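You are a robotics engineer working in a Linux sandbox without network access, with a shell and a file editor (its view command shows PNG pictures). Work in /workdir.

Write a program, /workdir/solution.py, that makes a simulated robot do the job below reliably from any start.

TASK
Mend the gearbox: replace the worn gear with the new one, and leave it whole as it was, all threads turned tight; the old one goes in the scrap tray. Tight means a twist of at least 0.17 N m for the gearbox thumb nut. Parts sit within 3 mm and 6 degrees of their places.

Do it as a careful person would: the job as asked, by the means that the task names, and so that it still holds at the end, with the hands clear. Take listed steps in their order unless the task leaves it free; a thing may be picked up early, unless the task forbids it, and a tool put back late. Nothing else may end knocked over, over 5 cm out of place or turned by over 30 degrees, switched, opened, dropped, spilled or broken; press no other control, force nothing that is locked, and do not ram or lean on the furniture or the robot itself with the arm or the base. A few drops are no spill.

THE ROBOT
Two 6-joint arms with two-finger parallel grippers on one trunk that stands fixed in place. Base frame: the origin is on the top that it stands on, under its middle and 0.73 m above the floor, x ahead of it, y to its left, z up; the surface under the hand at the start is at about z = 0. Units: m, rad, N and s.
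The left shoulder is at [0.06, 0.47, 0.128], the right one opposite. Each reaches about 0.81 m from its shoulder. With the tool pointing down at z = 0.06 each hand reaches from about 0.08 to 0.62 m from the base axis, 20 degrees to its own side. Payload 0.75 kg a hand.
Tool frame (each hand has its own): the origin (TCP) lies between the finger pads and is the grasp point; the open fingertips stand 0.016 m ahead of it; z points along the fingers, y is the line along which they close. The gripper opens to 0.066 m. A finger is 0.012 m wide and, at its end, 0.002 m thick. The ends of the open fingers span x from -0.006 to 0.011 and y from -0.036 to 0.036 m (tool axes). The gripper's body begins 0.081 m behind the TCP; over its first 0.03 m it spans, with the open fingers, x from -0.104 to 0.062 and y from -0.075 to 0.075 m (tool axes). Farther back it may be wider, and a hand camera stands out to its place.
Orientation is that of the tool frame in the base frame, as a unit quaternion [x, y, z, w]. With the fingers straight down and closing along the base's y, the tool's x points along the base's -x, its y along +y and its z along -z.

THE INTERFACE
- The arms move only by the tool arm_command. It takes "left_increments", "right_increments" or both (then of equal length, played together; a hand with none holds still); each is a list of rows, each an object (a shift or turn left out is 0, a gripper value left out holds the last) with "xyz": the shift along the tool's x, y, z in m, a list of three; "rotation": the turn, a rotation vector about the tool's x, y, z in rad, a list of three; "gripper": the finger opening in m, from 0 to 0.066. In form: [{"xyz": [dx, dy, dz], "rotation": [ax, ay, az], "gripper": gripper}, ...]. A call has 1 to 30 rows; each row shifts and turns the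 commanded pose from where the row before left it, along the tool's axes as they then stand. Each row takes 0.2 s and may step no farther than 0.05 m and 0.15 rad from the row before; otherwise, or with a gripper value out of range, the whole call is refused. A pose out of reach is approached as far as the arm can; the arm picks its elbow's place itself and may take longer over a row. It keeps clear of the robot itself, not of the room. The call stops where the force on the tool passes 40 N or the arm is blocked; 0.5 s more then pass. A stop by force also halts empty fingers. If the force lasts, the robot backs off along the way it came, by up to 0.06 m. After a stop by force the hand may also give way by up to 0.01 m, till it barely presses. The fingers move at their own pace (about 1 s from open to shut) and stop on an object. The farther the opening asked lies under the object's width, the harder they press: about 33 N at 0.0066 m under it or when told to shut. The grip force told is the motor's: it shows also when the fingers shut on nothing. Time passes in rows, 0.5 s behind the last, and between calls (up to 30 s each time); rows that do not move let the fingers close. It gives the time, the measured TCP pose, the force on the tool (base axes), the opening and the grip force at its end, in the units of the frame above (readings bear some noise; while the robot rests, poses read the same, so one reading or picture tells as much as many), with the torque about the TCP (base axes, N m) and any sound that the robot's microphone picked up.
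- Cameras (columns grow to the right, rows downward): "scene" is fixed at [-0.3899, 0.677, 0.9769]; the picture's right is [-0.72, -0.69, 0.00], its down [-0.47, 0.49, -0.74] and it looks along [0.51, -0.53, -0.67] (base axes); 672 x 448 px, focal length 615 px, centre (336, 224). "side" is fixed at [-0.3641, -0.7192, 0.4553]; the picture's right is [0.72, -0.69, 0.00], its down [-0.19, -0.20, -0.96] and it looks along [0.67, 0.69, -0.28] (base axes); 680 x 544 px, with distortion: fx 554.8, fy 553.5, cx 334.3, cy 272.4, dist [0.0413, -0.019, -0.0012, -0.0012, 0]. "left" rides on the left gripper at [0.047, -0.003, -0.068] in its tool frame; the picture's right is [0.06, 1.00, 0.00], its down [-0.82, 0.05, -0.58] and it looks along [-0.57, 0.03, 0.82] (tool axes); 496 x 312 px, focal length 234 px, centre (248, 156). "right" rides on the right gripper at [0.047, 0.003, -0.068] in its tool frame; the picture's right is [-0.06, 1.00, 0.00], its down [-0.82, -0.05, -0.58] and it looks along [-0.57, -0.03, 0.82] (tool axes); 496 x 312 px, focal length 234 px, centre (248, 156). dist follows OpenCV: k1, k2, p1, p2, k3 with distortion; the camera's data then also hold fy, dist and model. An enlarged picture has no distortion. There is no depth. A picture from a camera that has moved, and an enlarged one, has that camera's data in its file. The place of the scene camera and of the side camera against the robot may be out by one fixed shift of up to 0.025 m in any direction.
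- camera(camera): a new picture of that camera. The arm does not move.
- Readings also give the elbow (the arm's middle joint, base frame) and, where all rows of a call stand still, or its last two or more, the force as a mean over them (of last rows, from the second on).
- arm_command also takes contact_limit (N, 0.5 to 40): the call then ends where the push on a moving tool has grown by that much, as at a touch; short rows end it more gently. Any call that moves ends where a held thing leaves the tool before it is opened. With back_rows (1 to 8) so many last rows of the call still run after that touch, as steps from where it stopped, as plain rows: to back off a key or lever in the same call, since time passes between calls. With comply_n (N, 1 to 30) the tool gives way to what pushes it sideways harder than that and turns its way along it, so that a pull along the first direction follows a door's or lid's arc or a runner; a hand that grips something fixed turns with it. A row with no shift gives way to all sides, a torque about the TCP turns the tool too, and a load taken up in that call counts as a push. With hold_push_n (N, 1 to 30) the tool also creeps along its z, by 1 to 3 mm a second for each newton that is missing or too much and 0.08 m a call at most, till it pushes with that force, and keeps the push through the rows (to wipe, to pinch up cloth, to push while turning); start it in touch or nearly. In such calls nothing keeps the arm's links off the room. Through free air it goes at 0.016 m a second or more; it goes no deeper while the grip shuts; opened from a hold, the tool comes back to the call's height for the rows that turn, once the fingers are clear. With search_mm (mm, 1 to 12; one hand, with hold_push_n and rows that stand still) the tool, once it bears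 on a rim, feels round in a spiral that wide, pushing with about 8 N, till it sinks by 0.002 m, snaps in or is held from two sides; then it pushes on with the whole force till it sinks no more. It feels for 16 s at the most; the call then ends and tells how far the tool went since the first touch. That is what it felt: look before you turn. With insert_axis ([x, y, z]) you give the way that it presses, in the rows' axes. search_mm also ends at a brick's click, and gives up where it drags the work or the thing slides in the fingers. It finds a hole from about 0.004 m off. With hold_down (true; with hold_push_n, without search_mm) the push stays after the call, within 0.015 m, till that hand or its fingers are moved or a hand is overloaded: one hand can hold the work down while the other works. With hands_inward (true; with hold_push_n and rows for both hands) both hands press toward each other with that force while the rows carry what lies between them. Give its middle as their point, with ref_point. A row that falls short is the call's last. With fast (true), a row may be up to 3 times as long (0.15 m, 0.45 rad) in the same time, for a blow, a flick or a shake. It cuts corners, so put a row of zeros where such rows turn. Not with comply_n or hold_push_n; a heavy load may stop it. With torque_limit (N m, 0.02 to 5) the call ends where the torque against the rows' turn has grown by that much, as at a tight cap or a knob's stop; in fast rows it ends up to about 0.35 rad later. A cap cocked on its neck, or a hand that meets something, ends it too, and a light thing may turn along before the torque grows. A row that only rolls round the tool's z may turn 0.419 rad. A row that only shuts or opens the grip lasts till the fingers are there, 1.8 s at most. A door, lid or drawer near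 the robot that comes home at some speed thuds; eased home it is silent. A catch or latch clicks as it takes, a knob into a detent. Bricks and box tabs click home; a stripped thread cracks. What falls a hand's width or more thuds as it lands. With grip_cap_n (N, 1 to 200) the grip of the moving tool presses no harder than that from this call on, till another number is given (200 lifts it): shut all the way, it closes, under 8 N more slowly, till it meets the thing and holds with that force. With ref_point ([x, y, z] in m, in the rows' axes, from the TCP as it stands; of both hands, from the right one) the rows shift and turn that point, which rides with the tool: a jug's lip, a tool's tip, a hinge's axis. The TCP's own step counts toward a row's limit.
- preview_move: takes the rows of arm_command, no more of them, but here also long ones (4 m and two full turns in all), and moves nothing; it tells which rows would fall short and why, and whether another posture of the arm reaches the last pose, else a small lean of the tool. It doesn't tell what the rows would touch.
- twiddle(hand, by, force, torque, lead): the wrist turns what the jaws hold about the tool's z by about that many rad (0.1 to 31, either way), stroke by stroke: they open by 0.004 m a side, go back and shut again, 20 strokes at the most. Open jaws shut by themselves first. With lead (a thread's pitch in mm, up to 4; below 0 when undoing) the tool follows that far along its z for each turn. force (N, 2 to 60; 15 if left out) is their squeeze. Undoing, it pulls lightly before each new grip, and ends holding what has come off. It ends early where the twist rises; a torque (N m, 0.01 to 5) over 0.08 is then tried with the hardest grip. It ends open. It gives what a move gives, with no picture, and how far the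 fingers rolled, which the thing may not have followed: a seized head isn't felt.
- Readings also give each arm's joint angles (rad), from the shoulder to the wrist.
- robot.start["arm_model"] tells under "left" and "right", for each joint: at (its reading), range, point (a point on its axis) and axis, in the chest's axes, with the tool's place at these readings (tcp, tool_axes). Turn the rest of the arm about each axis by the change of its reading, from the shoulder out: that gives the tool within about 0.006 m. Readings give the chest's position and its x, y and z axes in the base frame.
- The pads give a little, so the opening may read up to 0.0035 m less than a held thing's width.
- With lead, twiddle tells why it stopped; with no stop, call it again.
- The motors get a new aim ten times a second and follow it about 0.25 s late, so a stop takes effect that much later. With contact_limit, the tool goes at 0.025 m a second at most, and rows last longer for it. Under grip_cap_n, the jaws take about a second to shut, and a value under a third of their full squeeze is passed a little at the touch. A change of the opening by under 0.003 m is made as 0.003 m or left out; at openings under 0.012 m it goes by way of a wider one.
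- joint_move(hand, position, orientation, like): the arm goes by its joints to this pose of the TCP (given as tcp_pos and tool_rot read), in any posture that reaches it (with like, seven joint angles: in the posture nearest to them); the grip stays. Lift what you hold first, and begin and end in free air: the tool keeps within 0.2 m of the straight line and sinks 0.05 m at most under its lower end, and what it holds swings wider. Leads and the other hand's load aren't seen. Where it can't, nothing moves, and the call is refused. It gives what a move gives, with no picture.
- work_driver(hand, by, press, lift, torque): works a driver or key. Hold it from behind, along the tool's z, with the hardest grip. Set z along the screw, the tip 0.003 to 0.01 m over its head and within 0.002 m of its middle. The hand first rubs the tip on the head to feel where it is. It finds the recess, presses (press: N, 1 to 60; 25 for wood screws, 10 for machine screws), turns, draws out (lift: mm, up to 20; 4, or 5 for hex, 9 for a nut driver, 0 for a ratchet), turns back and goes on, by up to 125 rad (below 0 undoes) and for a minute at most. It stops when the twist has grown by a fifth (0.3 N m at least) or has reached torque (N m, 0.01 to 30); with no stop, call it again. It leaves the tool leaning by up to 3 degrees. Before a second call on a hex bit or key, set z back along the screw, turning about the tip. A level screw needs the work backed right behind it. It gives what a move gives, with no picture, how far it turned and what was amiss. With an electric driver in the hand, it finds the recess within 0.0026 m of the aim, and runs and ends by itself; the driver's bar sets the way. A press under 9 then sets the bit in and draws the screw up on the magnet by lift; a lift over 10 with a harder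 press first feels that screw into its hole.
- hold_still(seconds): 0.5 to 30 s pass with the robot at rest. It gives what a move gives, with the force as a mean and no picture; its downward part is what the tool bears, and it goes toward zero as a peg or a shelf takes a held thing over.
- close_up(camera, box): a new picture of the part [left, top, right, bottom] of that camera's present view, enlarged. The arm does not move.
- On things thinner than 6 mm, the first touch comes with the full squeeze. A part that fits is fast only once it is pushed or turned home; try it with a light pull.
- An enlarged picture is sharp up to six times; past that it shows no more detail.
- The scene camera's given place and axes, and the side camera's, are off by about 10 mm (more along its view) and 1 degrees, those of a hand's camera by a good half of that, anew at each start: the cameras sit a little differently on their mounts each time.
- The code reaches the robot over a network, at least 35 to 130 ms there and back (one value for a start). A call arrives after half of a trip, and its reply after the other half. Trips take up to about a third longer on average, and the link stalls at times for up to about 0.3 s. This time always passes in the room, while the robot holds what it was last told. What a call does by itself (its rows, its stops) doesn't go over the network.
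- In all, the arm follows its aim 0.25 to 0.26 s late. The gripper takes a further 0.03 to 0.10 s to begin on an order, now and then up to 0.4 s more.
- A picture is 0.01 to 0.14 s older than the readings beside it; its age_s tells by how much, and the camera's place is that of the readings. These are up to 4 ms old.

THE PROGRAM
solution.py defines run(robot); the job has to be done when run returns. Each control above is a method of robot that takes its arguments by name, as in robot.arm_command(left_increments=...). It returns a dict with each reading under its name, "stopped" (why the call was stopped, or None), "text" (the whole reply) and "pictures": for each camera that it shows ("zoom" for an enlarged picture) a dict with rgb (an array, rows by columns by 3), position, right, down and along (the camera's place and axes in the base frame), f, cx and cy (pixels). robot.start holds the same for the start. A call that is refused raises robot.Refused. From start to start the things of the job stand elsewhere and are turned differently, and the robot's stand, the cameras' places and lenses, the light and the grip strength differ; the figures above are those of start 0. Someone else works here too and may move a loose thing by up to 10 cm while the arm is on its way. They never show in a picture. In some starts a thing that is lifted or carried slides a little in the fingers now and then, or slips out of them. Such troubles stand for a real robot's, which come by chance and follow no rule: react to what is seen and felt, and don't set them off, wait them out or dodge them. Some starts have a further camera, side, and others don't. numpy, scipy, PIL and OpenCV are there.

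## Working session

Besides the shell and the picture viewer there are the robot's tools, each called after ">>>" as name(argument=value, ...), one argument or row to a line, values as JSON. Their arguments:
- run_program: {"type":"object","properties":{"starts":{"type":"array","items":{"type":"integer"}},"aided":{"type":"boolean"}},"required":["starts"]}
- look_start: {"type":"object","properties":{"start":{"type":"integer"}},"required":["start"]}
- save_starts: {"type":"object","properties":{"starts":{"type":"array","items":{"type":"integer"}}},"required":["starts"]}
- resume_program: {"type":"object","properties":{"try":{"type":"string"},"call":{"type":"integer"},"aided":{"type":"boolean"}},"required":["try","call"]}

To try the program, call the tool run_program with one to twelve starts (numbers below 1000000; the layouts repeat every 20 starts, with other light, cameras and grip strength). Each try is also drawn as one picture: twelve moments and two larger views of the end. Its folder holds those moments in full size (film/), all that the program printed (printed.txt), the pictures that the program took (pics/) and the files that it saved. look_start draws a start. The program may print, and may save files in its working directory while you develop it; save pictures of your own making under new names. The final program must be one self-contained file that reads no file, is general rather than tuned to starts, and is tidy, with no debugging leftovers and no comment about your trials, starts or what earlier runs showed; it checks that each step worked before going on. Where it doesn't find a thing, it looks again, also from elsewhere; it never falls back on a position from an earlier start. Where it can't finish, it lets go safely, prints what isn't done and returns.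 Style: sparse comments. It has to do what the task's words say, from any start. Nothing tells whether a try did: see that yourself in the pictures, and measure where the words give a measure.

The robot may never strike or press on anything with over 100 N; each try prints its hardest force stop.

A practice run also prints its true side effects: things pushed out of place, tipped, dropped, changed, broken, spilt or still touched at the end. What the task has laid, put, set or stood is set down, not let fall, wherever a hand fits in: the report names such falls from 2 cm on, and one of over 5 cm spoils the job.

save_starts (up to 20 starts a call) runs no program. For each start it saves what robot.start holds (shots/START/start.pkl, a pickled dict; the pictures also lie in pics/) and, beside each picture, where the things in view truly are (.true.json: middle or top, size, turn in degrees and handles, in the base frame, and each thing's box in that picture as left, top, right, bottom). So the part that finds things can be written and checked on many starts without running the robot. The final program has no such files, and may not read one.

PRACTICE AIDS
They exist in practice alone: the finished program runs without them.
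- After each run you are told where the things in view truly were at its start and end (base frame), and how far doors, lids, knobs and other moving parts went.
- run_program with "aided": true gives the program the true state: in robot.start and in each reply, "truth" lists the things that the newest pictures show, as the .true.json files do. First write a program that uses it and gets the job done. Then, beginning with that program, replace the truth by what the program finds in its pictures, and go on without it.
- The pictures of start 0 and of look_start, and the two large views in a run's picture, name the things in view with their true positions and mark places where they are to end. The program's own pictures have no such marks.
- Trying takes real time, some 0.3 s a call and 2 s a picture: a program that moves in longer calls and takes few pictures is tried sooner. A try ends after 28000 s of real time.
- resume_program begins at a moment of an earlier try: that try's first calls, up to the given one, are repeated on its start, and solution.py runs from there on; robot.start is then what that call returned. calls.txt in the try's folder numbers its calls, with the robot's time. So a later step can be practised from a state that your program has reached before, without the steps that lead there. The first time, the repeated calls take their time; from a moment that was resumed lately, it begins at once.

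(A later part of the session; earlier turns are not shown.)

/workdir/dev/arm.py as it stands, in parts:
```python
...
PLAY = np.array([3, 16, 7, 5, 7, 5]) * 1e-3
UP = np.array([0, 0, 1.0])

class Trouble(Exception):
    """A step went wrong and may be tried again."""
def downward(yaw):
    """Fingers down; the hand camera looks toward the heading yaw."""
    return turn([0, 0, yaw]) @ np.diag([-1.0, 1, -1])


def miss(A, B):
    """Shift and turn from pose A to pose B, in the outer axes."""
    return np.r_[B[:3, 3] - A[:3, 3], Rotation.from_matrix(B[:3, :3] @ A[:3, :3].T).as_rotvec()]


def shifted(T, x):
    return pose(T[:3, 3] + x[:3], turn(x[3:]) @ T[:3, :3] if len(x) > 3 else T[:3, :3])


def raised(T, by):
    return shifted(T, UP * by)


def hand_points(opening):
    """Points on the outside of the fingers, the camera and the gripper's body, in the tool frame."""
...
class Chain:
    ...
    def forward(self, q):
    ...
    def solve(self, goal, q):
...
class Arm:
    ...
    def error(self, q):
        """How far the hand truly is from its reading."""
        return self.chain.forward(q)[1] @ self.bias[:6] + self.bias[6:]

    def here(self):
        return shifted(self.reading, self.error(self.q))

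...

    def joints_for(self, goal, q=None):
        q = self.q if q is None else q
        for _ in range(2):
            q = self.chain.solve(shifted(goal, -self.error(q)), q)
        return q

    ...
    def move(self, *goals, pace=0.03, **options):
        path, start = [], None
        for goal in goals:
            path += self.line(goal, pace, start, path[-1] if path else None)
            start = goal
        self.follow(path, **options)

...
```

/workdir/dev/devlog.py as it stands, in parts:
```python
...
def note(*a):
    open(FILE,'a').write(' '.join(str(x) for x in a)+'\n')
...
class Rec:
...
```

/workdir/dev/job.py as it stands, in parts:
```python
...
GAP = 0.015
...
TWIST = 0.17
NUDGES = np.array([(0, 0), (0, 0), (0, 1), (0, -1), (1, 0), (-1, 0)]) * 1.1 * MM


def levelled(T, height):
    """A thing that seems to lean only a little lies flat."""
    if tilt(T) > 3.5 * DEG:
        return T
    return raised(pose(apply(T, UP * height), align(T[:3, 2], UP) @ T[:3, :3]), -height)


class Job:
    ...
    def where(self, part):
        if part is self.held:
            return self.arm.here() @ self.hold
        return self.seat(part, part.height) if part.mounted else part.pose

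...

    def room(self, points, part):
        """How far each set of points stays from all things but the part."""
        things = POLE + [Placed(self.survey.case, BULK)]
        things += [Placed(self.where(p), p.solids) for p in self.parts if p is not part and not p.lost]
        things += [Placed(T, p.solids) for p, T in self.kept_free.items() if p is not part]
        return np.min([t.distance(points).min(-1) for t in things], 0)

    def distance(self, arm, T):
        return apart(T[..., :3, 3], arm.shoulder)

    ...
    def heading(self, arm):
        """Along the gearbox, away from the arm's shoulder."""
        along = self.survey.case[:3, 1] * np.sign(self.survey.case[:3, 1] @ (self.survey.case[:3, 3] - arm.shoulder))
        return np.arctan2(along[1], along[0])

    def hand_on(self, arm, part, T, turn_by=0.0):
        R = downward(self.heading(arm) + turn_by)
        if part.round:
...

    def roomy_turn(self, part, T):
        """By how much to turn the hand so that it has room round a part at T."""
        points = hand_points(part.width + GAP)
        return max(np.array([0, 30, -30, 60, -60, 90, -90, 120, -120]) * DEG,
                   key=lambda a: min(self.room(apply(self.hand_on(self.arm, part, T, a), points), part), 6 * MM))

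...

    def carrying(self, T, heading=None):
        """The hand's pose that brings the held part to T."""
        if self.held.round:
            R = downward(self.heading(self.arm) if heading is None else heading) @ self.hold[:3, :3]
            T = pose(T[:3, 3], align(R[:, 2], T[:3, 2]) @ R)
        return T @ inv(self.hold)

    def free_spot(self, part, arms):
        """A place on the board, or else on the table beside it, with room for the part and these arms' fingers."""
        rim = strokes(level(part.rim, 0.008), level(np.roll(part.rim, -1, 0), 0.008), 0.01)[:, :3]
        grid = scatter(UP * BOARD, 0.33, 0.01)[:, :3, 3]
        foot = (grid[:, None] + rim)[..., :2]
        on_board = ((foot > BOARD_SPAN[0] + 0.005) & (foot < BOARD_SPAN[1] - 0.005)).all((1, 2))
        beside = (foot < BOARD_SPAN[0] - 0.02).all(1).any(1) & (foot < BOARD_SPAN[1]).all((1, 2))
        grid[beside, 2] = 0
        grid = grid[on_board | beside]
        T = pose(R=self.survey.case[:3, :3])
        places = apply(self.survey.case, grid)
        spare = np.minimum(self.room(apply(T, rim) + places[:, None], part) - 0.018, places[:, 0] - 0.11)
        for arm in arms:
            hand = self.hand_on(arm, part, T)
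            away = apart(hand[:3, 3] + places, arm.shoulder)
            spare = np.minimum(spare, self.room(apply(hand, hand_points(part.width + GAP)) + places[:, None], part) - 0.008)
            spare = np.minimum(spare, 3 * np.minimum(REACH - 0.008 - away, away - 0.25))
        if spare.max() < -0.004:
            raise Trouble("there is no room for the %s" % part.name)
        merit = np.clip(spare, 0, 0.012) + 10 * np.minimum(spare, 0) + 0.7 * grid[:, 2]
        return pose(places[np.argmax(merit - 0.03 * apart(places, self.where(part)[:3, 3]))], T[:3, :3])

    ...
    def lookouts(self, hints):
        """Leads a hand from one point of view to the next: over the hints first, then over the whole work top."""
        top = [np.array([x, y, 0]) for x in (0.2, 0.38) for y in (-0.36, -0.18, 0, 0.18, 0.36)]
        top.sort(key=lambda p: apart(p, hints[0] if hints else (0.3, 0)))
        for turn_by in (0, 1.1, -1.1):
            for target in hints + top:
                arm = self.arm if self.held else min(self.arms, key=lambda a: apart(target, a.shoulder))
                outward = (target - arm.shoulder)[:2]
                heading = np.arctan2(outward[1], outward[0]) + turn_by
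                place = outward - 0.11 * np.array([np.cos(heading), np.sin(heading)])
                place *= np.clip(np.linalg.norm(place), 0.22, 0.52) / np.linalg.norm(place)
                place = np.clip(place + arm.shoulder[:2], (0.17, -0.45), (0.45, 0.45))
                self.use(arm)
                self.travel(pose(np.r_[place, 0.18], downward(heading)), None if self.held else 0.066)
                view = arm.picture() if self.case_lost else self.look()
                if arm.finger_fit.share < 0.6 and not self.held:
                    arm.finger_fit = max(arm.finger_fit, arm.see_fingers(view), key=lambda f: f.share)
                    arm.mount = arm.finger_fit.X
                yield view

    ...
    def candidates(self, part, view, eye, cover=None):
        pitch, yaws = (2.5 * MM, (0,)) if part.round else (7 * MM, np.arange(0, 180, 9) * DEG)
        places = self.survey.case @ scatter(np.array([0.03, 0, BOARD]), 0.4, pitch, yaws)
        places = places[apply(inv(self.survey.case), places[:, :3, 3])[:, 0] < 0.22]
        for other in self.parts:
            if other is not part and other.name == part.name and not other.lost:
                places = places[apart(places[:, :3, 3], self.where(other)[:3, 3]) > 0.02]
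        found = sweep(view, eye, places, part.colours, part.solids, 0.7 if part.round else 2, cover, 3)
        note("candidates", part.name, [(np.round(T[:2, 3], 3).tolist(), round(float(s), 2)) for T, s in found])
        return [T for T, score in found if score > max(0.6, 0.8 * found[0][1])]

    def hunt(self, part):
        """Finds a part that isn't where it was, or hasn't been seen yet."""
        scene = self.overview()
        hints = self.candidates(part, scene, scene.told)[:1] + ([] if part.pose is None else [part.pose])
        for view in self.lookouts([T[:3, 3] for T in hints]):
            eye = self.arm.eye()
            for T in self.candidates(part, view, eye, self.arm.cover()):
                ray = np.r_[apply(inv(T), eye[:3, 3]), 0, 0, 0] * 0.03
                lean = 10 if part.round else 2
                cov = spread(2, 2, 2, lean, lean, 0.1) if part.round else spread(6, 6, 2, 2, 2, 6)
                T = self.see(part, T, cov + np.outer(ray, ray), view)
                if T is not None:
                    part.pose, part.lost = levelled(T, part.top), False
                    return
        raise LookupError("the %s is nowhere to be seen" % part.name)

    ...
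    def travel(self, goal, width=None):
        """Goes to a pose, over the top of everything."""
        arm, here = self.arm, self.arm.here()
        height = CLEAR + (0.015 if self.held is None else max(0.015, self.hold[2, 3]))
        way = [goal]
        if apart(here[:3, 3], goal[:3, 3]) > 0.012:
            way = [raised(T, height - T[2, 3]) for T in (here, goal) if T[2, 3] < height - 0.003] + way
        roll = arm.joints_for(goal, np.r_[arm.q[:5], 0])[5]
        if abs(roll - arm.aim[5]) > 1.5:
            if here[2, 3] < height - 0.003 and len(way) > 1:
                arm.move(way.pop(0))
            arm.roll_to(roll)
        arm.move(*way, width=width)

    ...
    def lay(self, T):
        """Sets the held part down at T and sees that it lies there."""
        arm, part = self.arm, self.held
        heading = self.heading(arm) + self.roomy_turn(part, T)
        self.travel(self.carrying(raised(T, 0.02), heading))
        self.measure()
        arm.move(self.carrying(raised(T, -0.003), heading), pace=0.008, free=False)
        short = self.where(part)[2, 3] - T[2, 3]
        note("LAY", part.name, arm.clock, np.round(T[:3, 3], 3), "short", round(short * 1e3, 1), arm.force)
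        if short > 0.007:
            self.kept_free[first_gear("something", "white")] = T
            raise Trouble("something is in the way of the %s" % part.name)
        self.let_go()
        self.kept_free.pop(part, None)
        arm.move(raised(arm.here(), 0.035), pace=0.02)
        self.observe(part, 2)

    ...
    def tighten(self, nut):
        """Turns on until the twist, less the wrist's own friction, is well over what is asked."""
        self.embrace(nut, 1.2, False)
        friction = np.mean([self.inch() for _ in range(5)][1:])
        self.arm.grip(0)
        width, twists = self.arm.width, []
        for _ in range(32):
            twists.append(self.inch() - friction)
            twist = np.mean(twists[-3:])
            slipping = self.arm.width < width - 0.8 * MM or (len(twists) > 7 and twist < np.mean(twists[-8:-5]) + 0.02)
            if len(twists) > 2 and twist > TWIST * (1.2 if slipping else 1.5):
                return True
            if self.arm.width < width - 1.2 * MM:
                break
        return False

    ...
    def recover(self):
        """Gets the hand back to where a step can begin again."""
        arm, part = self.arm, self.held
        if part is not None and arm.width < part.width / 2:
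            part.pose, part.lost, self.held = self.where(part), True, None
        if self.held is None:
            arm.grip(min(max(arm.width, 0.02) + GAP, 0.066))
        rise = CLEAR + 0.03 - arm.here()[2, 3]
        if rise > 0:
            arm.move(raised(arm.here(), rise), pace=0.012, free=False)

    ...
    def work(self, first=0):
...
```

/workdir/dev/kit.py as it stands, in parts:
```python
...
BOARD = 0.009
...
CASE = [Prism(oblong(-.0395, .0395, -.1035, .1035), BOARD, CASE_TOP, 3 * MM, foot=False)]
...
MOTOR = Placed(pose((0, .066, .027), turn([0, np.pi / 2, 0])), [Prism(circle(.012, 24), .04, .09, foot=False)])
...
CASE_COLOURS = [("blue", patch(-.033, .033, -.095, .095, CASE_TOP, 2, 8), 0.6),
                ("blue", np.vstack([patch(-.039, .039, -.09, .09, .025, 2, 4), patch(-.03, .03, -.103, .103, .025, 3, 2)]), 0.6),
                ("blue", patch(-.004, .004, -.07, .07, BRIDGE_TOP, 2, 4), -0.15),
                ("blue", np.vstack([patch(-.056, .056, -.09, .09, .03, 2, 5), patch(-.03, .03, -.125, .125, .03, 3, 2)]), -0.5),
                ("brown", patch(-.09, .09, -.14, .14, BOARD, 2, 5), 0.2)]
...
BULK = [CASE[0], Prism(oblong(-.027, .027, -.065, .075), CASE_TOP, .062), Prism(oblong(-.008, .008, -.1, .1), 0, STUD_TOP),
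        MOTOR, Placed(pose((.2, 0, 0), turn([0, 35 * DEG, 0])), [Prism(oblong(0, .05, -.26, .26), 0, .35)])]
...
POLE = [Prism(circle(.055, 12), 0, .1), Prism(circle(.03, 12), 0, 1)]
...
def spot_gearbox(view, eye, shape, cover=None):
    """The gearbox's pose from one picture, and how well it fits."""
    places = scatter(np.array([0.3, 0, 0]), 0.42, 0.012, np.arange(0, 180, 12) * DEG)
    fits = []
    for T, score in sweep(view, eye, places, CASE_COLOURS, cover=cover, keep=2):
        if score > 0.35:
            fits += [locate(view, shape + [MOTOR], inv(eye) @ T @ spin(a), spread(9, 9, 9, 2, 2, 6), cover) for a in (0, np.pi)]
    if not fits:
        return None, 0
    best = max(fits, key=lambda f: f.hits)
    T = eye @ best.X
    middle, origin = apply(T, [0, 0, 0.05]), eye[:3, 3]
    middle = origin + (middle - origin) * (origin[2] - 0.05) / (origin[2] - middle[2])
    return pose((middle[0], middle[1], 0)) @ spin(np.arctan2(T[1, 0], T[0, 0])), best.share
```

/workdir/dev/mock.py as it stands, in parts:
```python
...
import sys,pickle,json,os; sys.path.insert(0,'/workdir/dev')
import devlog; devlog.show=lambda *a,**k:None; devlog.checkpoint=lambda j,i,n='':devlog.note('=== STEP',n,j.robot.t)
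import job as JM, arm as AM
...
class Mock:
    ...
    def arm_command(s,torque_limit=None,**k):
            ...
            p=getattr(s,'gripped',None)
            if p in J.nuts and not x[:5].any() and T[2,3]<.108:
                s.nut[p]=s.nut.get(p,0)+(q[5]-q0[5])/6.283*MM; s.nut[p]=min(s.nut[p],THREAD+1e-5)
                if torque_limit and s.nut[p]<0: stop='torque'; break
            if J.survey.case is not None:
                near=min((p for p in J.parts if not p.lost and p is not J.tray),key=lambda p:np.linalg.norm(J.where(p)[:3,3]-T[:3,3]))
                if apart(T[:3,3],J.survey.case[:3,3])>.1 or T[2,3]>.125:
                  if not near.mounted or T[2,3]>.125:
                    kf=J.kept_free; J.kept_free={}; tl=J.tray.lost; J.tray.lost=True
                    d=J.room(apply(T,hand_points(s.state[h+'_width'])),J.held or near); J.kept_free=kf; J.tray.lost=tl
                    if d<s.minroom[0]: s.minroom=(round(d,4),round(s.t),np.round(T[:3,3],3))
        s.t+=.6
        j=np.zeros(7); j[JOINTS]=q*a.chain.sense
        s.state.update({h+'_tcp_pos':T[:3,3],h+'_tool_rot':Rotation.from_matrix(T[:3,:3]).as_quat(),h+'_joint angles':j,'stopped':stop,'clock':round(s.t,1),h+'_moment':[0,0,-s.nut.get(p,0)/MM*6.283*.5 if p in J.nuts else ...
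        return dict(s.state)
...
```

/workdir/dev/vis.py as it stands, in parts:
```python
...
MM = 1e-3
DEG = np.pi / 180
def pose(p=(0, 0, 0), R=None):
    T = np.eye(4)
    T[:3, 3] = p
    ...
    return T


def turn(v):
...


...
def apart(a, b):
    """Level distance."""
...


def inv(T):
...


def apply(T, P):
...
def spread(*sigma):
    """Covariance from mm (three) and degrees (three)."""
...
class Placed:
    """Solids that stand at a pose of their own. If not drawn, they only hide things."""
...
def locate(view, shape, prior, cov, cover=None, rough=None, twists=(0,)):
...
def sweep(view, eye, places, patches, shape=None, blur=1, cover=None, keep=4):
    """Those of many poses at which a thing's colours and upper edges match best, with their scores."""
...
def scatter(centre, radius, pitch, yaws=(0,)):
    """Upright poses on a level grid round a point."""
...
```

View /workdir/runs/017_start59/film.png

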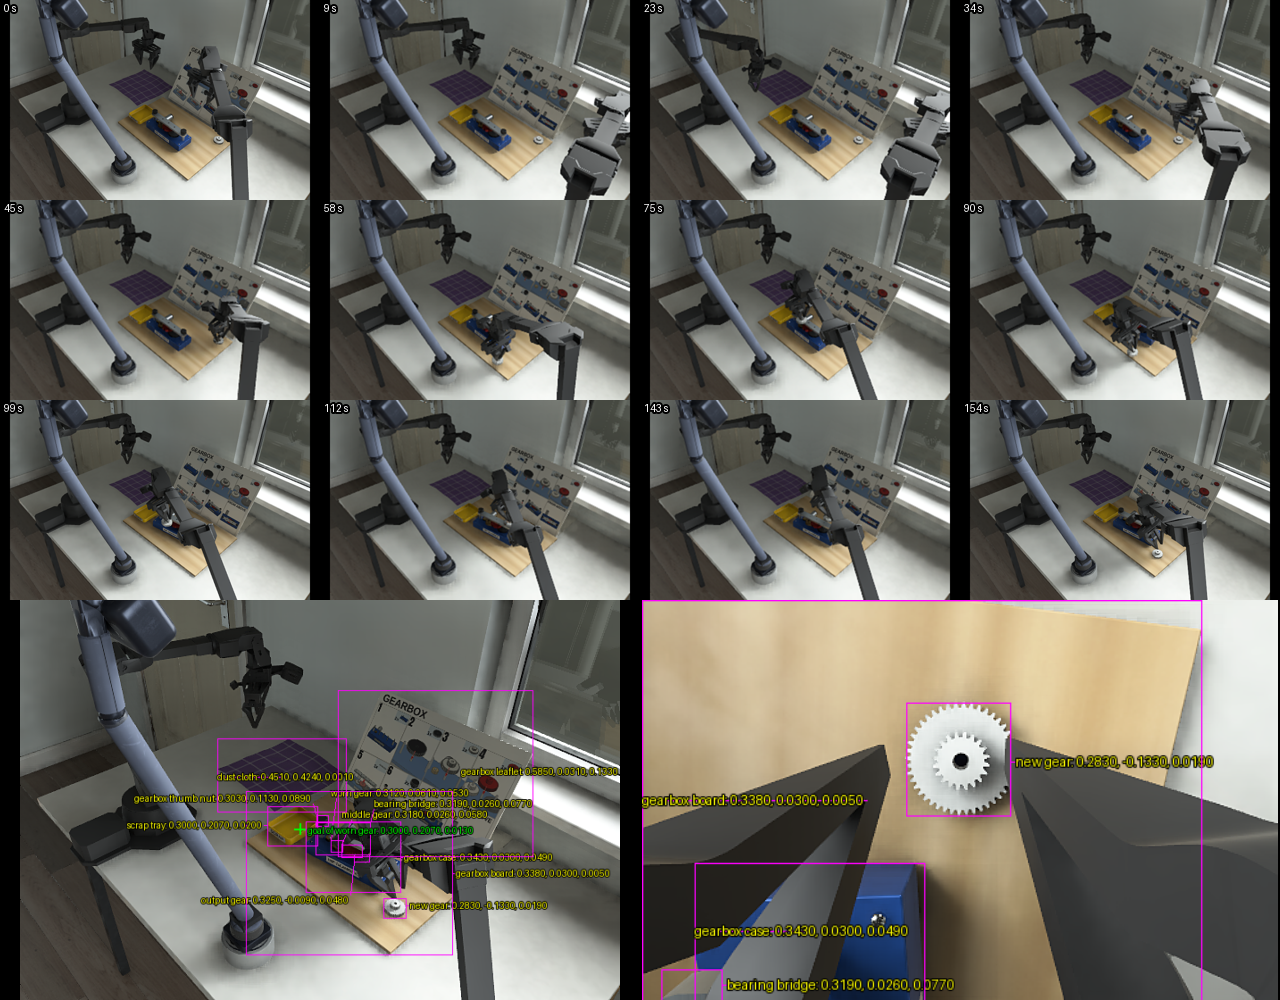

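```bash
cd /workdir; grep -v -E "went|settle" runs/017_start42/log.txt | sed -e 's/  */ /g' | cut -c1-170 | grep -E "candid|new r.* 0\.[2-9][0-9] [0-9]+ col|GRIP|LAY" | tail -n +5 | head -24; for n in 56 46 51 53 55 50; do echo == $n; grep -E "gearbox|candidates new|GRIP|LAY|TROUBLE|UNM|STOP" runs/017_start$n/log.txt | sed -e 's/  */ /g' | cut -c1-120; grep " see .*new" runs/017_start$n/log.txt | awk '{printf "%s/%s ",$5,$8}'; echo; grep " look" runs/017_start$n/log.txt | awk '{printf "%s ",$5}'; echo; done
```

```text
candidates new gear [([0.339, 0.211], 0.83), ([0.376, 0.095], 0.81), ([0.224, -0.041], 0.79)]
candidates new gear [([0.224, -0.053], 0.79), ([0.367, -0.316], 0.75), ([0.146, -0.104], 0.73)]
candidates new gear [([0.176, -0.193], 1.18), ([0.177, -0.145], 1.16), ([0.178, -0.24], 1.05)]
candidates new gear [([0.252, 0.143], 0.83), ([0.232, 0.144], 0.77), ([0.384, 0.001], 0.77)]
candidates new gear [([0.257, -0.354], 1.41), ([0.178, -0.096], 0.94), ([0.181, -0.051], 0.91)]
 see 042_new r 66.9 0.71 137 col 1.00 moved [ -4. -0.3 3.6 -6.6 -14.3 -1.3] at [ 258.8 -350.9 5.4] tilt 15.7 [([0.267, -0.354, 0.015], 16)]
 see 044_new r 73.9 0.78 149 col 1.00 moved [ 3.7 -3.2 0.2 -0.4 0.6 0.3] at [ 261.9 -354.4 4.3] tilt 15.1 [([0.267, -0.354, 0.015], 16)]
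 see 046_new r 76.2 0.65 89 col 0.97 moved [ 0.3 0.3 -0.4 0. 0.1 -0.1] at [ 261.7 -354.8 4.6] tilt 15.0 [([0.267, -0.354, 0.015], 16)]
GRIP new gear 83.7 0.0171 [ 0.4 -0.1 0.7 -1. 1.9 6.3]
 see 054_new r 85.0 0.61 71 col 0.82 moved [-0. -0.2 0.1 0.2 0.1 0.2] at [ 262. -355.1 15. ] tilt 14.8 [([0.267, -0.355, 0.025], 16)]
 see 057_new r 89.4 0.64 73 col 0.73 moved [ 0.3 -0.1 0.2 -0. -0. 0. ] at [ 191.8 -155.2 114.9] tilt 0.8 [([0.197, -0.156, 0.125], 1)]
 see 059_new r 93.8 0.63 73 col 0.72 moved [ 0.1 0. -0.1 -0. 0.1 0. ] at [ 210.1 -265.5 29.5] tilt 0.2 [([0.215, -0.266, 0.039], 0)]
LAY new gear 95.8 [ 0.208 -0.264 0.009] short 0.2 [-3.8 -3.5 8.8]
 see 063_new r 98.4 0.75 143 col 0.97 moved [-0.1 -0.3 -0.3 -0.4 0.4 0.1] at [ 210.2 -262.1 9.4] tilt 0.1 [([0.215, -0.263, 0.019], 0)]
 see 065_new r 99.9 0.77 147 col 0.97 moved [-0. 0.1 0.1 -0. 0. -0. ] at [ 210.2 -262.1 9.3] tilt 0.0 [([0.215, -0.263, 0.019], 0)]
 see 067_new r 102.2 0.65 93 col 0.70 moved [ 0.3 0.4 -0. 0.1 0.1 0.1] at [ 209.8 -262.4 9.3] tilt 0.1 [([0.215, -0.263, 0.019], 0)]
GRIP new gear 104.8 0.0171 [-0.5 0.3 -0.9 1.3 -0.6 -0.1]
 see 071_new r 106.2 0.61 72 col 0.66 moved [ 0.3 -0.2 -0.1 0. -0. -0.1] at [ 210.7 -261.8 21.4] tilt 0.1 [([0.216, -0.262, 0.031], 0)]
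 see 074_new r 109.3 0.63 76 col 0.67 moved [-0. -0. 0.1 -0. -0. 0. ] at [ 188. -155.2 114.5] tilt 0.4 [([0.194, -0.157, 0.124], 0)]
 see 076_new r 113.8 0.66 79 col 0.68 moved [-0. -0. 0.1 0. -0.1 0. ] at [ 210.1 -263.1 28.3] tilt 0.1 [([0.215, -0.263, 0.038], 0)]
LAY new gear 115.9 [ 0.208 -0.264 0.009] short 0.2 [-0.2 0.4 10. ]
 see 080_new r 118.8 0.73 140 col 0.98 moved [-0.2 -0.1 -0.3 -0.2 0.4 0.3] at [ 209.7 -262.5 9.5] tilt 0.1 [([0.215, -0.263, 0.019], 0)]
== 56
scene gearbox [ 0.1533 -0.0191] 0.5476836044682712
hand gearbox [ 0.1764 -0.019 ] 0.7101002704206169
candidates new gear [([0.227, -0.25], 0.96), ([0.355, 0.043], 0.92), ([0.194, -0.126], 0.91)]
candidates new gear [([0.253, -0.252], 1.52), ([0.251, 0.068], 1.08), ([0.246, 0.048], 0.88)]
GRIP new gear 48.3 0.0176 [ 0. 0.1 0.1 -13.4 3. 0.5]
LAY new gear 61.5 [ 0.24 -0.285 0. ] short -0.6 [-0.1 -2. 7.4]
GRIP new gear 71.9 0.0176 [ 0.5 -0.3 -0.1 -2.1 -4.1 1.1]
LAY new gear 85.0 [ 0.24 -0.285 0. ] short -0.9 [-2.3 -2.4 11. ]
0.74/1.00 0.74/1.00 0.73/1.00 0.66/0.78 0.45/0.82 0.37/0.76 0.69/0.99 0.68/1.00 0.54/1.00 0.33/0.78 0.46/0.82 0.39/0.77 0.65/1.00 
0.79 0.64 0.83 0.81 0.77 
== 46
scene gearbox [ 0.3247 -0.0813] 0.5820545193261709
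hand gearbox [ 0.3252 -0.0713] 0.5250317029301254
candidates new gear [([0.341, -0.302], 1.54), ([0.43, 0.271], 0.9), ([0.336, 0.298], 0.88)]
candidates new gear [([0.335, -0.286], 1.72), ([0.534, -0.024], 0.77), ([0.542, 0.003], 0.75)]
GRIP new gear 49.4 0.0172 [-0.6 -0.5 -0.1 5.7 -0.4 0.8]
LAY new gear 61.1 [ 0.358 -0.232 0.009] short -0.3 [-3.6 -0.9 2.3]
GRIP new gear 72.0 0.0172 [-0.1 -0.3 -0.4 -4.1 7.3 -0.3]
LAY new gear 83.5 [ 0.359 -0.232 0.009] short -0.2 [0.9 1.6 7.3]
0.72/1.00 0.72/1.00 0.61/0.82 0.55/0.54 0.59/0.69 0.57/0.60 0.71/0.98 0.72/0.99 0.66/0.79 0.64/0.58 0.57/0.68 0.57/0.59 0.72/0.98 
0.61 0.68 0.64 0.82 0.84 
== 51
scene gearbox [ 0.285 -0.1435] 0.594931177642043
hand gearbox [ 0.2727 -0.1714] 0.5891036080966086
candidates new gear [([0.435, -0.268], 1.46), ([0.49, -0.154], 1.1), ([0.051, -0.311], 0.91)]
candidates new gear [([0.428, -0.286], 1.57), ([0.274, -0.11], 1.08), ([0.274, -0.158], 1.05)]
GRIP new gear 44.8 0.0175 [-0.1 0.2 -0.2 4. -0.4 1.5]
LAY new gear 56.6 [ 0.378 -0.281 0.009] short -0.1 [-2.6 -2.1 6.3]
GRIP new gear 69.7 0.0175 [-0. 0.2 -1.1 -1. -2. -2.5]
LAY new gear 81.0 [ 0.378 -0.281 0.009] short 0.1 [-5.3 -1.8 0. ]
0.77/1.00 0.75/1.00 0.58/0.97 0.36/0.86 0.41/0.87 0.34/0.85 0.76/1.00 0.78/1.00 0.69/0.98 0.44/0.85 0.40/0.88 0.35/0.86 0.77/1.00 
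0.65 0.52 0.88 0.85 0.87 
== 53
scene gearbox [ 0.1662 -0.0848] 0.46160790423922704
hand gearbox [ 0.1727 -0.062 ] 0.6911248100837897
candidates new gear [([0.297, -0.18], 1.66), ([0.387, -0.203], 0.84), ([0.221, -0.039], 0.83)]
candidates new gear [([0.302, -0.161], 1.78), ([0.39, -0.231], 0.79), ([0.257, -0.013], 0.79)]
GRIP new gear 45.8 0.0173 [ 0.1 -0.5 -0.1 0.8 3.2 -1.5]
LAY new gear 56.8 [ 0.272 -0.143 0.009] short 0.2 [0.4 0.2 5.3]
GRIP new gear 68.6 0.0175 [ 0.1 0.4 -0.7 -0.9 0.8 -2.6]
LAY new gear 79.2 [ 0.273 -0.143 0.009] short 0.1 [-0.6 -0.3 1.1]
0.79/1.00 0.80/1.00 0.64/0.97 0.60/0.69 0.62/0.69 0.63/0.63 0.80/1.00 0.80/1.00 0.68/1.00 0.64/0.69 0.65/0.69 0.65/0.64 0.80/1.00 
0.76 0.68 0.70 0.80 0.81 
== 55
scene gearbox [ 0.3265 -0.0006] 0.40743474301408394
hand gearbox [ 0.321 -0.0175] 0.5454502122073204
candidates new gear [([0.442, -0.171], 1.61), ([0.361, -0.019], 0.83), ([0.409, 0.232], 0.82)]
candidates new gear [([0.447, -0.181], 1.98), ([0.544, 0.017], 0.75), ([0.543, 0.102], 0.75)]
GRIP new gear 44.5 0.0173 [-0.6 -0. -0.8 0.3 -0.7 -0.3]
LAY new gear 56.7 [ 0.347 -0.173 0.009] short -0.3 [-0.3 0.2 5.6]
GRIP new gear 70.4 0.0173 [-0.6 -0.4 0.7 2.8 6.4 1.6]
LAY new gear 81.8 [ 0.347 -0.173 0.009] short -0.3 [-0.8 -1. 3.9]
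0.78/1.00 0.77/1.00 0.69/0.92 0.64/0.72 0.57/0.72 0.62/0.66 0.78/1.00 0.79/1.00 0.69/0.92 0.64/0.66 0.56/0.73 0.60/0.67 0.78/1.00 
0.61 0.66 0.75 0.81 0.81 
== 50
scene gearbox [0.3152 0.0242] 0.520425489163807
hand gearbox [0.3151 0.0226] 0.5467157347660828
candidates new gear [([0.468, -0.181], 1.09), ([0.569, -0.027], 0.99), ([0.554, -0.007], 0.95)]
candidates new gear [([0.468, -0.16], 1.84), ([0.581, -0.073], 1.19), ([0.543, -0.062], 0.85)]
GRIP new gear 52.5 0.0173 [ 0.3 0.3 0.4 6.6 3.6 -1.2]
LAY new gear 67.0 [ 0.22 -0.096 0.009] short 0.3 [-2.8 -3.8 -0.4]
GRIP new gear 79.6 0.0173 [-0.5 -0.2 0. 4.6 7.6 -0.2]
LAY new gear 92.2 [ 0.22 -0.096 0.009] short 1.5 [-2.2 -6.6 -0.2]
0.80/1.00 0.80/1.00 0.64/0.93 0.48/0.78 0.48/0.76 0.48/0.80 0.80/1.00 0.80/1.00 0.68/0.89 0.56/0.76 0.46/0.79 0.56/0.76 0.79/1.00 
0.66 0.68 0.83 0.75 0.84 0.89 0.83 
```

```bash
cd /workdir/dev; python3 - <<'E'
from ana import *
import mock
r=mock.Mock(0); a=Arm(r,'right')
print(a.chain.points-a.shoulder, a.chain.range, apply(inv(a.chain.tool),a.chain.points[3:]))
L=apply(inv(a.chain.tool),a.chain.points[3])
for z in(.03,.06,.127,.18):
  for lean in(0,15,30):
    out=[]
    for d in np.arange(.45,.75,.005):
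        T=pose(a.shoulder*[1,1,0]+[d*.7071,d*.7071,z],downward(np.pi/4)@turn([0,-lean*DEG,0]))
        q=a.chain.solve(T,a.q if not out else q); e=np.abs(miss(a.chain.forward(q)[0],T)).max()
        if e>1e-4: break
        out.append((d,q.copy(),T))
    d,q,T=out[-1]; print(z,lean,'max %.3f'%d,'wrist dist',[round(np.linalg.norm(apply(T,apply(inv(a.chain.tool),a.chain.points[k]))-a.shoulder),3) for k in(3,4)],q, T[:3,2])
E
```

```text
[[ 0.      0.     -0.048 ]
 [ 0.      0.      0.    ]
 [ 0.0392  0.      0.3034]
 [ 0.2384  0.0002  0.2855]
 [ 0.338   0.0003  0.2765]
 [ 0.3371  0.0004  0.1718]] [[-3.0543  3.0543]
 [-1.8151  1.2217]
 [ 0.0349  3.1067]
 [-3.0543  3.0543]
 [-1.8326  2.1991]
 [-3.0543  3.0543]] [[ 0.0996 -0.0003 -0.2079]
 [-0.0001 -0.     -0.1997]
 [-0.0001 -0.0001 -0.095 ]]
0.03 0 max 0.595 wrist dist [np.float64(0.507), np.float64(0.604)] [0.7853 1.1208 0.367  0.0001 1.6546 0.0009] [ 0.  0. -1.]
0.03 15 max 0.645 wrist dist [np.float64(0.501), np.float64(0.601)] [0.7853 1.089  0.4527 0.0001 1.3389 0.0009] [ 0.183   0.183  -0.9659]
0.03 30 max 0.695 wrist dist [np.float64(0.506), np.float64(0.6)] [0.7853 1.11   0.4776 0.0001 1.0312 0.0009] [ 0.3536  0.3536 -0.866 ]
0.06 0 max 0.590 wrist dist [np.float64(0.51), np.float64(0.605)] [0.7853 1.0896 0.3283 0.0001 1.7245 0.0009] [ 0.  0. -1.]
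0.06 15 max 0.640 wrist dist [np.float64(0.502), np.float64(0.602)] [0.7853 1.0459 0.4376 0.0001 1.3971 0.0009] [ 0.183   0.183  -0.9659]
0.06 30 max 0.695 wrist dist [np.float64(0.509), np.float64(0.604)] [0.7853 1.1299 0.3378 0.0001 1.1511 0.0009] [ 0.3536  0.3536 -0.866 ]
0.127 0 max 0.570 wrist dist [np.float64(0.514), np.float64(0.604)] [0.7853 0.9549 0.3666 0.0001 1.8209 0.0009] [ 0.  0. -1.]
0.127 15 max 0.625 wrist dist [np.float64(0.506), np.float64(0.605)] [0.7853 0.9876 0.3255 0.0001 1.5675 0.0009] [ 0.183   0.183  -0.9659]
0.127 30 max 0.680 wrist dist [np.float64(0.507), np.float64(0.605)] [0.7853 1.037  0.2961 0.0001 1.2857 0.0009] [ 0.3536  0.3536 -0.866 ]
0.18 0 max 0.550 wrist dist [np.float64(0.52), np.float64(0.605)] [0.7853 0.8889 0.3105 0.0001 1.943  0.0009] [ 0.  0. -1.]
0.18 15 max 0.605 wrist dist [np.float64(0.508), np.float64(0.605)] [0.7853 0.9084 0.2962 0.0001 1.676  0.0009] [ 0.183   0.183  -0.9659]
0.18 30 max 0.660 wrist dist [np.float64(0.504), np.float64(0.604)] [0.7853 0.9081 0.3671 0.0001 1.3436 0.0009] [ 0.3536  0.3536 -0.866 ]
```

```bash
cd /workdir && python3 - <<'E'
p='dev/arm.py'; s=open(p).read()
s=s.replace("""    def joints_for(self, goal, q=None):""","""    def slack(self, T):
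        \"\"\"How much farther the arm could stretch with the hand at T.\"\"\"
        wrist = apply(shifted(T, -self.error(self.q)), apply(inv(self.chain.tool), self.chain.points[4]))
        return STRETCH - np.linalg.norm(wrist - self.shoulder)

    def within_reach(self, T):
        inward = (self.shoulder - T[:3, 3]) * [1, 1, 0]
        return shifted(T, inward / np.linalg.norm(inward) * 1.3 * max(0.003 - self.slack(T), 0))

    def joints_for(self, goal, q=None):""")
s=s.replace("""        for goal in goals:
            path +=""","""        for goal in goals:
            if self.slack(goal) < -0.005:
                raise Trouble("a place is out of reach")
            path +=""")
s=s.replace("UP = np.array([0, 0, 1.0])","STRETCH = 0.6\nUP = np.array([0, 0, 1.0])")
open(p,'w').write(s)

p='dev/kit.py'; s=open(p).read()
a=s.index("    fits = []\n"); b=s.index("    best = max(fits")
s=s[:a]+'''    fits = [locate(view, shape + [MOTOR], inv(eye) @ T, spread(9, 9, 9, 2, 2, 6), cover)
            for T, score in sweep(view, eye, places, CASE_COLOURS, cover=cover, keep=2) if score > 0.35]
    if not fits:
        return None, 0
'''+s[b:]
s=s.replace("np.arange(0, 180, 12) * DEG)","np.arange(-84, 90, 12) * DEG)")
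s=s.replace('''"""The gearbox's pose from one picture, and how well it fits."""''','''"""The gearbox's pose from one picture, and how well it fits. Its front faces the robot."""''')
open(p,'w').write(s)

p='dev/job.py'; s=open(p).read()
a=s.index("    def room(self, points, part):"); b=s.index("    def distance(self, arm, T):")
s=s[:a]+'''    def obstacles(self, *but):
        loose = [Placed(self.where(p), p.solids) for p in self.parts if p not in but and not p.lost]
        return POLE + [Placed(self.survey.case, BULK)] + loose

'''+s[b:]
s=s.replace('''def levelled(T, height):''','''def room(things, points):
    """How far each set of points stays from the things."""
    return np.min([t.distance(points).min(-1) for t in things], 0)


def levelled(T, height):''')
a=s.index("    def roomy_turn(self, part, T):"); b=s.index("    def carrying(self, T, heading=None):")
s=s[:a]+'''    def ease(self, part, hand):
        """The room that the hand has at a part, or its slack in reach if that is less; enough counts as no more."""
        in_tray = not self.tray.lost and apart(hand[:3, 3], self.tray.pose[:3, 3]) < 0.035
        things = self.obstacles(part, self.tray) if in_tray else self.obstacles(part)
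        slack = self.arm.slack(hand @ pose((0, 0, -0.045)))
        return min(room(things, apply(hand, hand_points(part.width + GAP))), slack, 6 * MM)

    def grasp(self, part):
        """Straight from above, unless the hand has to turn for room or to lean for reach."""
        T = self.where(part)
        if part.mounted:
            return self.hand_on(self.arm, part, T)
        hands = [self.hand_on(self.arm, part, T, a) @ pose((0, 0, 0.0145)) @ pose(R=turn([0, lean * DEG, 0]))
                 @ pose((0, 0, -0.0145 - abs(lean) * 0.1 * MM)) for lean in (0, -12, 12, -24, 24) for a in TURNS]
        return max(hands, key=lambda hand: self.ease(part, hand))

'''+s[b:]
s=s.replace("NUDGES =","TURNS = np.array([0, 30, -30, 60, -60, 90, -90, 120, -120]) * DEG\nNUDGES =")
s=s.replace("""        spare = np.minimum(self.room(apply(T, rim) + places[:, None], part) - 0.018, places[:, 0] - 0.11)""",
"""        things = self.obstacles(part) + [Placed(K, p.solids) for p, K in self.kept_free.items() if p is not part]
        spare = np.minimum(room(things, apply(T, rim) + places[:, None]) - 0.018, places[:, 0] - 0.11)""")
s=s.replace("self.room(apply(hand, hand_points(part.width + GAP)) + places[:, None], part) - 0.008","room(things, apply(hand, hand_points(part.width + GAP)) + places[:, None]) - 0.008")
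s=s.replace("""        heading = self.heading(arm) + self.roomy_turn(part, T)
""","""        heading = max(self.heading(arm) + TURNS, key=lambda a: self.ease(part, self.carrying(T, a)))
""")
s=s.replace("""way = [raised(T, height - T[2, 3]) for T in (here, goal) if T[2, 3] < height - 0.003] + way""",
"""way = [arm.within_reach(raised(T, height - T[2, 3])) for T in (here, goal) if T[2, 3] < height - 0.003] + way""")
s=s.replace("arm.move(raised(arm.here(), rise), pace=0.012, free=False)","arm.move(arm.within_reach(raised(arm.here(), rise)), pace=0.012, free=False)")
s=s.replace("self.travel(pose(np.r_[place, 0.18], downward(heading)), None","self.travel(arm.within_reach(pose(np.r_[place, 0.18], downward(heading))), None")
# hunting
s=s.replace("""        places = self.survey.case @ scatter(np.array([0.03, 0, BOARD]), 0.4, pitch, yaws)
        places = places[apply(inv(self.survey.case), places[:, :3, 3])[:, 0] < 0.22]
""","""        places = scatter(np.array([0.03, 0, BOARD]), 0.4, pitch, yaws)
        places = self.survey.case @ places[(places[:, 0, 3] < 0.19) & (CASE[0].distance(places[:, :3, 3]) > 0.008)]
""")
s=s.replace("hints = self.candidates(part, scene, scene.told)[:1] + ([] if part.pose is None else [part.pose])",
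"""hints = self.candidates(part, scene, scene.told)
        if part.pose is not None:
            hints = [T for T in hints if apart(T[:3, 3], part.pose[:3, 3]) < 0.15][:1] + [part.pose] + hints""")
s=s.replace("""        return [T for T, score in found if score > max(0.6, 0.8 * found[0][1])]""","""        return [T for T, score in found if score > max(0.75, 0.8 * found[0][1])]""")
open(p,'w').write(s)
p='dev/mock.py'; s=open(p).read()
s=s.replace("""                    kf=J.kept_free; J.kept_free={}; tl=J.tray.lost; J.tray.lost=True
                    d=J.room(apply(T,hand_points(s.state[h+'_width'])),J.held or near); J.kept_free=kf; J.tray.lost=tl""","""                    d=room(J.obstacles(J.held or near,J.tray),apply(T,hand_points(s.state[h+'_width'])))""")
open(p,'w').write(s)
E
cat > solution.py <<'E'
import sys
sys.path.insert(0,'/workdir/dev')
from job import *
from devlog import Rec
def run(robot):
    Job(Rec(robot)).work()
E
(timeout 550 python3 dev/mock.py 0 2 6 > /tmp/m1.txt 2>&1 &) ; timeout 550 python3 dev/mock.py 10 11 19 | cut -c1-260; sleep 5; cut -c1-260 /tmp/m1.txt; cat dev/t_find.py
```

```text
The gearbox is mended.
10 t 569 calls 233 pics 104 far 0.536 room (np.float64(0.0153), 101, array([0.235, 0.125, 0.024])) short [] l:thumb(-89,90) r:thumb(0,-149) l:bridge(140,90) l:middle(-159,0) l:worn(0,178) r:new(-159,-89)
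The gearbox is mended.
11 t 519 calls 218 pics 99 far 0.529 room (np.float64(0.0103), 234, array([0.275, 0.013, 0.036])) short [] r:thumb(-89,90) r:thumb(80,-139) r:bridge(140,30) r:middle(0,-159) r:worn(0,178)
The gearbox is mended.
19 t 567 calls 233 pics 104 far 0.533 room (np.float64(0.0119), 274, array([ 0.195, -0.045,  0.031])) short [] l:thumb(-89,90) r:thumb(0,-149) l:bridge(150,30) l:middle(110,180) l:worn(0,178) r:new(-79,-79)
The gearbox is mended.
0 t 561 calls 229 pics 104 far 0.536 room (np.float64(0.0152), 98, array([0.265, 0.145, 0.024])) short [] l:thumb(90,110) r:thumb(0,-149) l:bridge(150,110) l:middle(90,10) l:worn(0,178) r:new(90,-59)
The gearbox is mended.
2 t 534 calls 222 pics 99 far 0.545 room (np.float64(0.0104), 240, array([0.175, 0.063, 0.035])) short [] r:thumb(40,-149) r:thumb(160,-199) r:bridge(100,-79) r:middle(150,60) r:worn(0,178)
The gearbox is mended.
6 t 565 calls 230 pics 104 far 0.530 room (np.float64(0.0209), 207, array([ 0.425, -0.163,  0.019])) short [] l:thumb(110,160) r:thumb(40,-149) r:bridge(100,-79) r:middle(-39,-159) r:worn(-159,40) l:worn(0,178)
import sys,pickle,json,time; sys.path.insert(0,'/workdir/dev')
from kit import *
np.set_printoptions(precision=3,suppress=True,linewidth=200)
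b=bridge(); parts=[nut(STUD),nut(-STUD),middle_gear(),first_gear('w','brown')]
shape=CASE+[OUTPUT_GEAR,Placed(b.seat,b.solids)]+[Placed(p.seat,p.solids,False) for p in parts]
for s in range(20):
    st=pickle.load(open(f'/workdir/shots/{s}/start.pkl','rb'))
    d={o['name']:o for o in json.load(open(f'/workdir/shots/{s}/pics/000_scene.true.json'))['things']}
    g=np.array(d['bearing bridge']['centre'])
    line=f'{s:2d}'
    for cam in ('scene','left','right'):
        t=time.time(); v=View(st['pictures'][cam]); T,sh=spot_gearbox(v,v.told,shape)
        line+=f' | {cam} '+('none' if T is None else '%5.0f %5.0f %6.1f  sh %.2f'%(*((T[:2,3]-g[:2])*1e3),np.degrees(np.arctan2(T[1,0],T[0,0])),sh))+' %.1fs'%(time.time()-t)
    print(line)
```

```bash
cd /workdir; timeout 500 python3 dev/t_find.py | cut -c1-50; cat > dev/summ.py <<'E'
"""summary of a batch: python3 dev/summ.py 018"""
import sys,glob,re
for d in sorted(glob.glob('/workdir/runs/%s_*'%sys.argv[1])):
    try: L=open(d+'/log.txt').read().split('\n')
    except FileNotFoundError: continue
    steps=[l for l in L if l.startswith('=== STEP')]
    print('##',d.split('/')[-1],' '.join(l.split('clock')[1].split()[0].split('.')[0] for l in steps))
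    step=0
    for l in L:
        if l.startswith('=== STEP'): step=l.split()[2]
        if re.match(r'TROUBLE|UNMEAS|HOLD|SEAT|ENTER|PULL|LAY|NUT|SCRAP|TIGHTEN|    STOP',l):
            w=re.sub(r' +',' ',l); n=[float(x) for x in re.findall(r'-?\d+\.?\d*(?:e-?\d+)?',l)]
            odd=True
            if l.startswith('HOLD'): odd=max(map(abs,n[:3]))>1.5 or n[3]>3
            if l.startswith('SEAT'): odd=max(map(abs,n[:3]))>1.5 or n[3]>1.5
            if l.startswith('ENTER'): odd=n[0]>(31 if 'gear' in l else 11 if 'bridge' in l else 6.5)
            if l.startswith('PULL'): odd='None' in l or (n[1]>6)!=(n[2]>7.55)
            if l.startswith('LAY'): odd=abs(n[4])>2.5
            if l.startswith('NUT'): odd='None' in l or (len(n)>1 and abs(n[0]-n[1])>1.2)
            if l.startswith('SCRAP'): odd=max(map(abs,n[:2]))>6
            if 'STOP' in l: odd='torque' not in l
            if odd: print('  ',step,w[:150])
E
python3 dev/summ.py 014; python3 - <<'E'
p='/workdir/dev/job.py'; s=open(p).read()
s=s.replace("""            if len(twists) > 2 and twist > TWIST * (1.2 if slipping else 1.5):
""","""            if len(twists) > 2 and twist > TWIST * (1.2 if slipping else 1.5):
                note("TIGHTENED", "friction %.2f twist %.2f" % (friction, twist), len(twists), slipping, self.arm.reply[self.arm.side + "_finger_force"])
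""")
open(p,'w').write(s)
E
```

```text
 0 | scene   -22    20    1.1  sh 0.52 1.4s | left
 1 | scene   -22     7    0.8  sh 0.65 1.3s | left
 2 | scene   -28     8    0.4  sh 0.52 1.2s | left
 3 | scene     4    20    0.9  sh 0.62 1.3s | left
 4 | scene    -5    26   -0.3  sh 0.60 1.8s | left
 5 | scene    -6     7    0.5  sh 0.55 1.3s | left
 6 | scene    -7     5    0.1  sh 0.52 1.5s | left
 7 | scene    10    20    0.3  sh 0.46 1.3s | left
 8 | scene    13   -17    0.0  sh 0.37 1.4s | left
 9 | scene    -0    16    0.4  sh 0.52 1.1s | left
10 | scene    16     4    1.0  sh 0.61 1.5s | left
11 | scene   -39    -1   -0.5  sh 0.58 1.2s | left
12 | scene    -2     4    0.0  sh 0.49 1.7s | left
13 | scene   -18   -11    0.2  sh 0.57 1.4s | left
14 | scene    -2   -21    0.5  sh 0.66 1.1s | left
15 | scene   -13     6   -0.4  sh 0.53 1.6s | left
16 | scene     9    -5    1.1  sh 0.64 1.2s | left
17 | scene   -17   -14   -0.2  sh 0.75 1.3s | left
18 | scene     4    -5    0.3  sh 0.66 1.2s | left
19 | scene   -29   -19   -0.6  sh 0.60 1.5s | left
## 014_start1 0 33 129 230 250 273 306 338 364 393 538
   9 PULL 3.8 height 5.13 seen 11.22 [ 2.4 -5.3 -0.1]
   10 TROUBLE 546.1 the thumb nut is not where it was
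```

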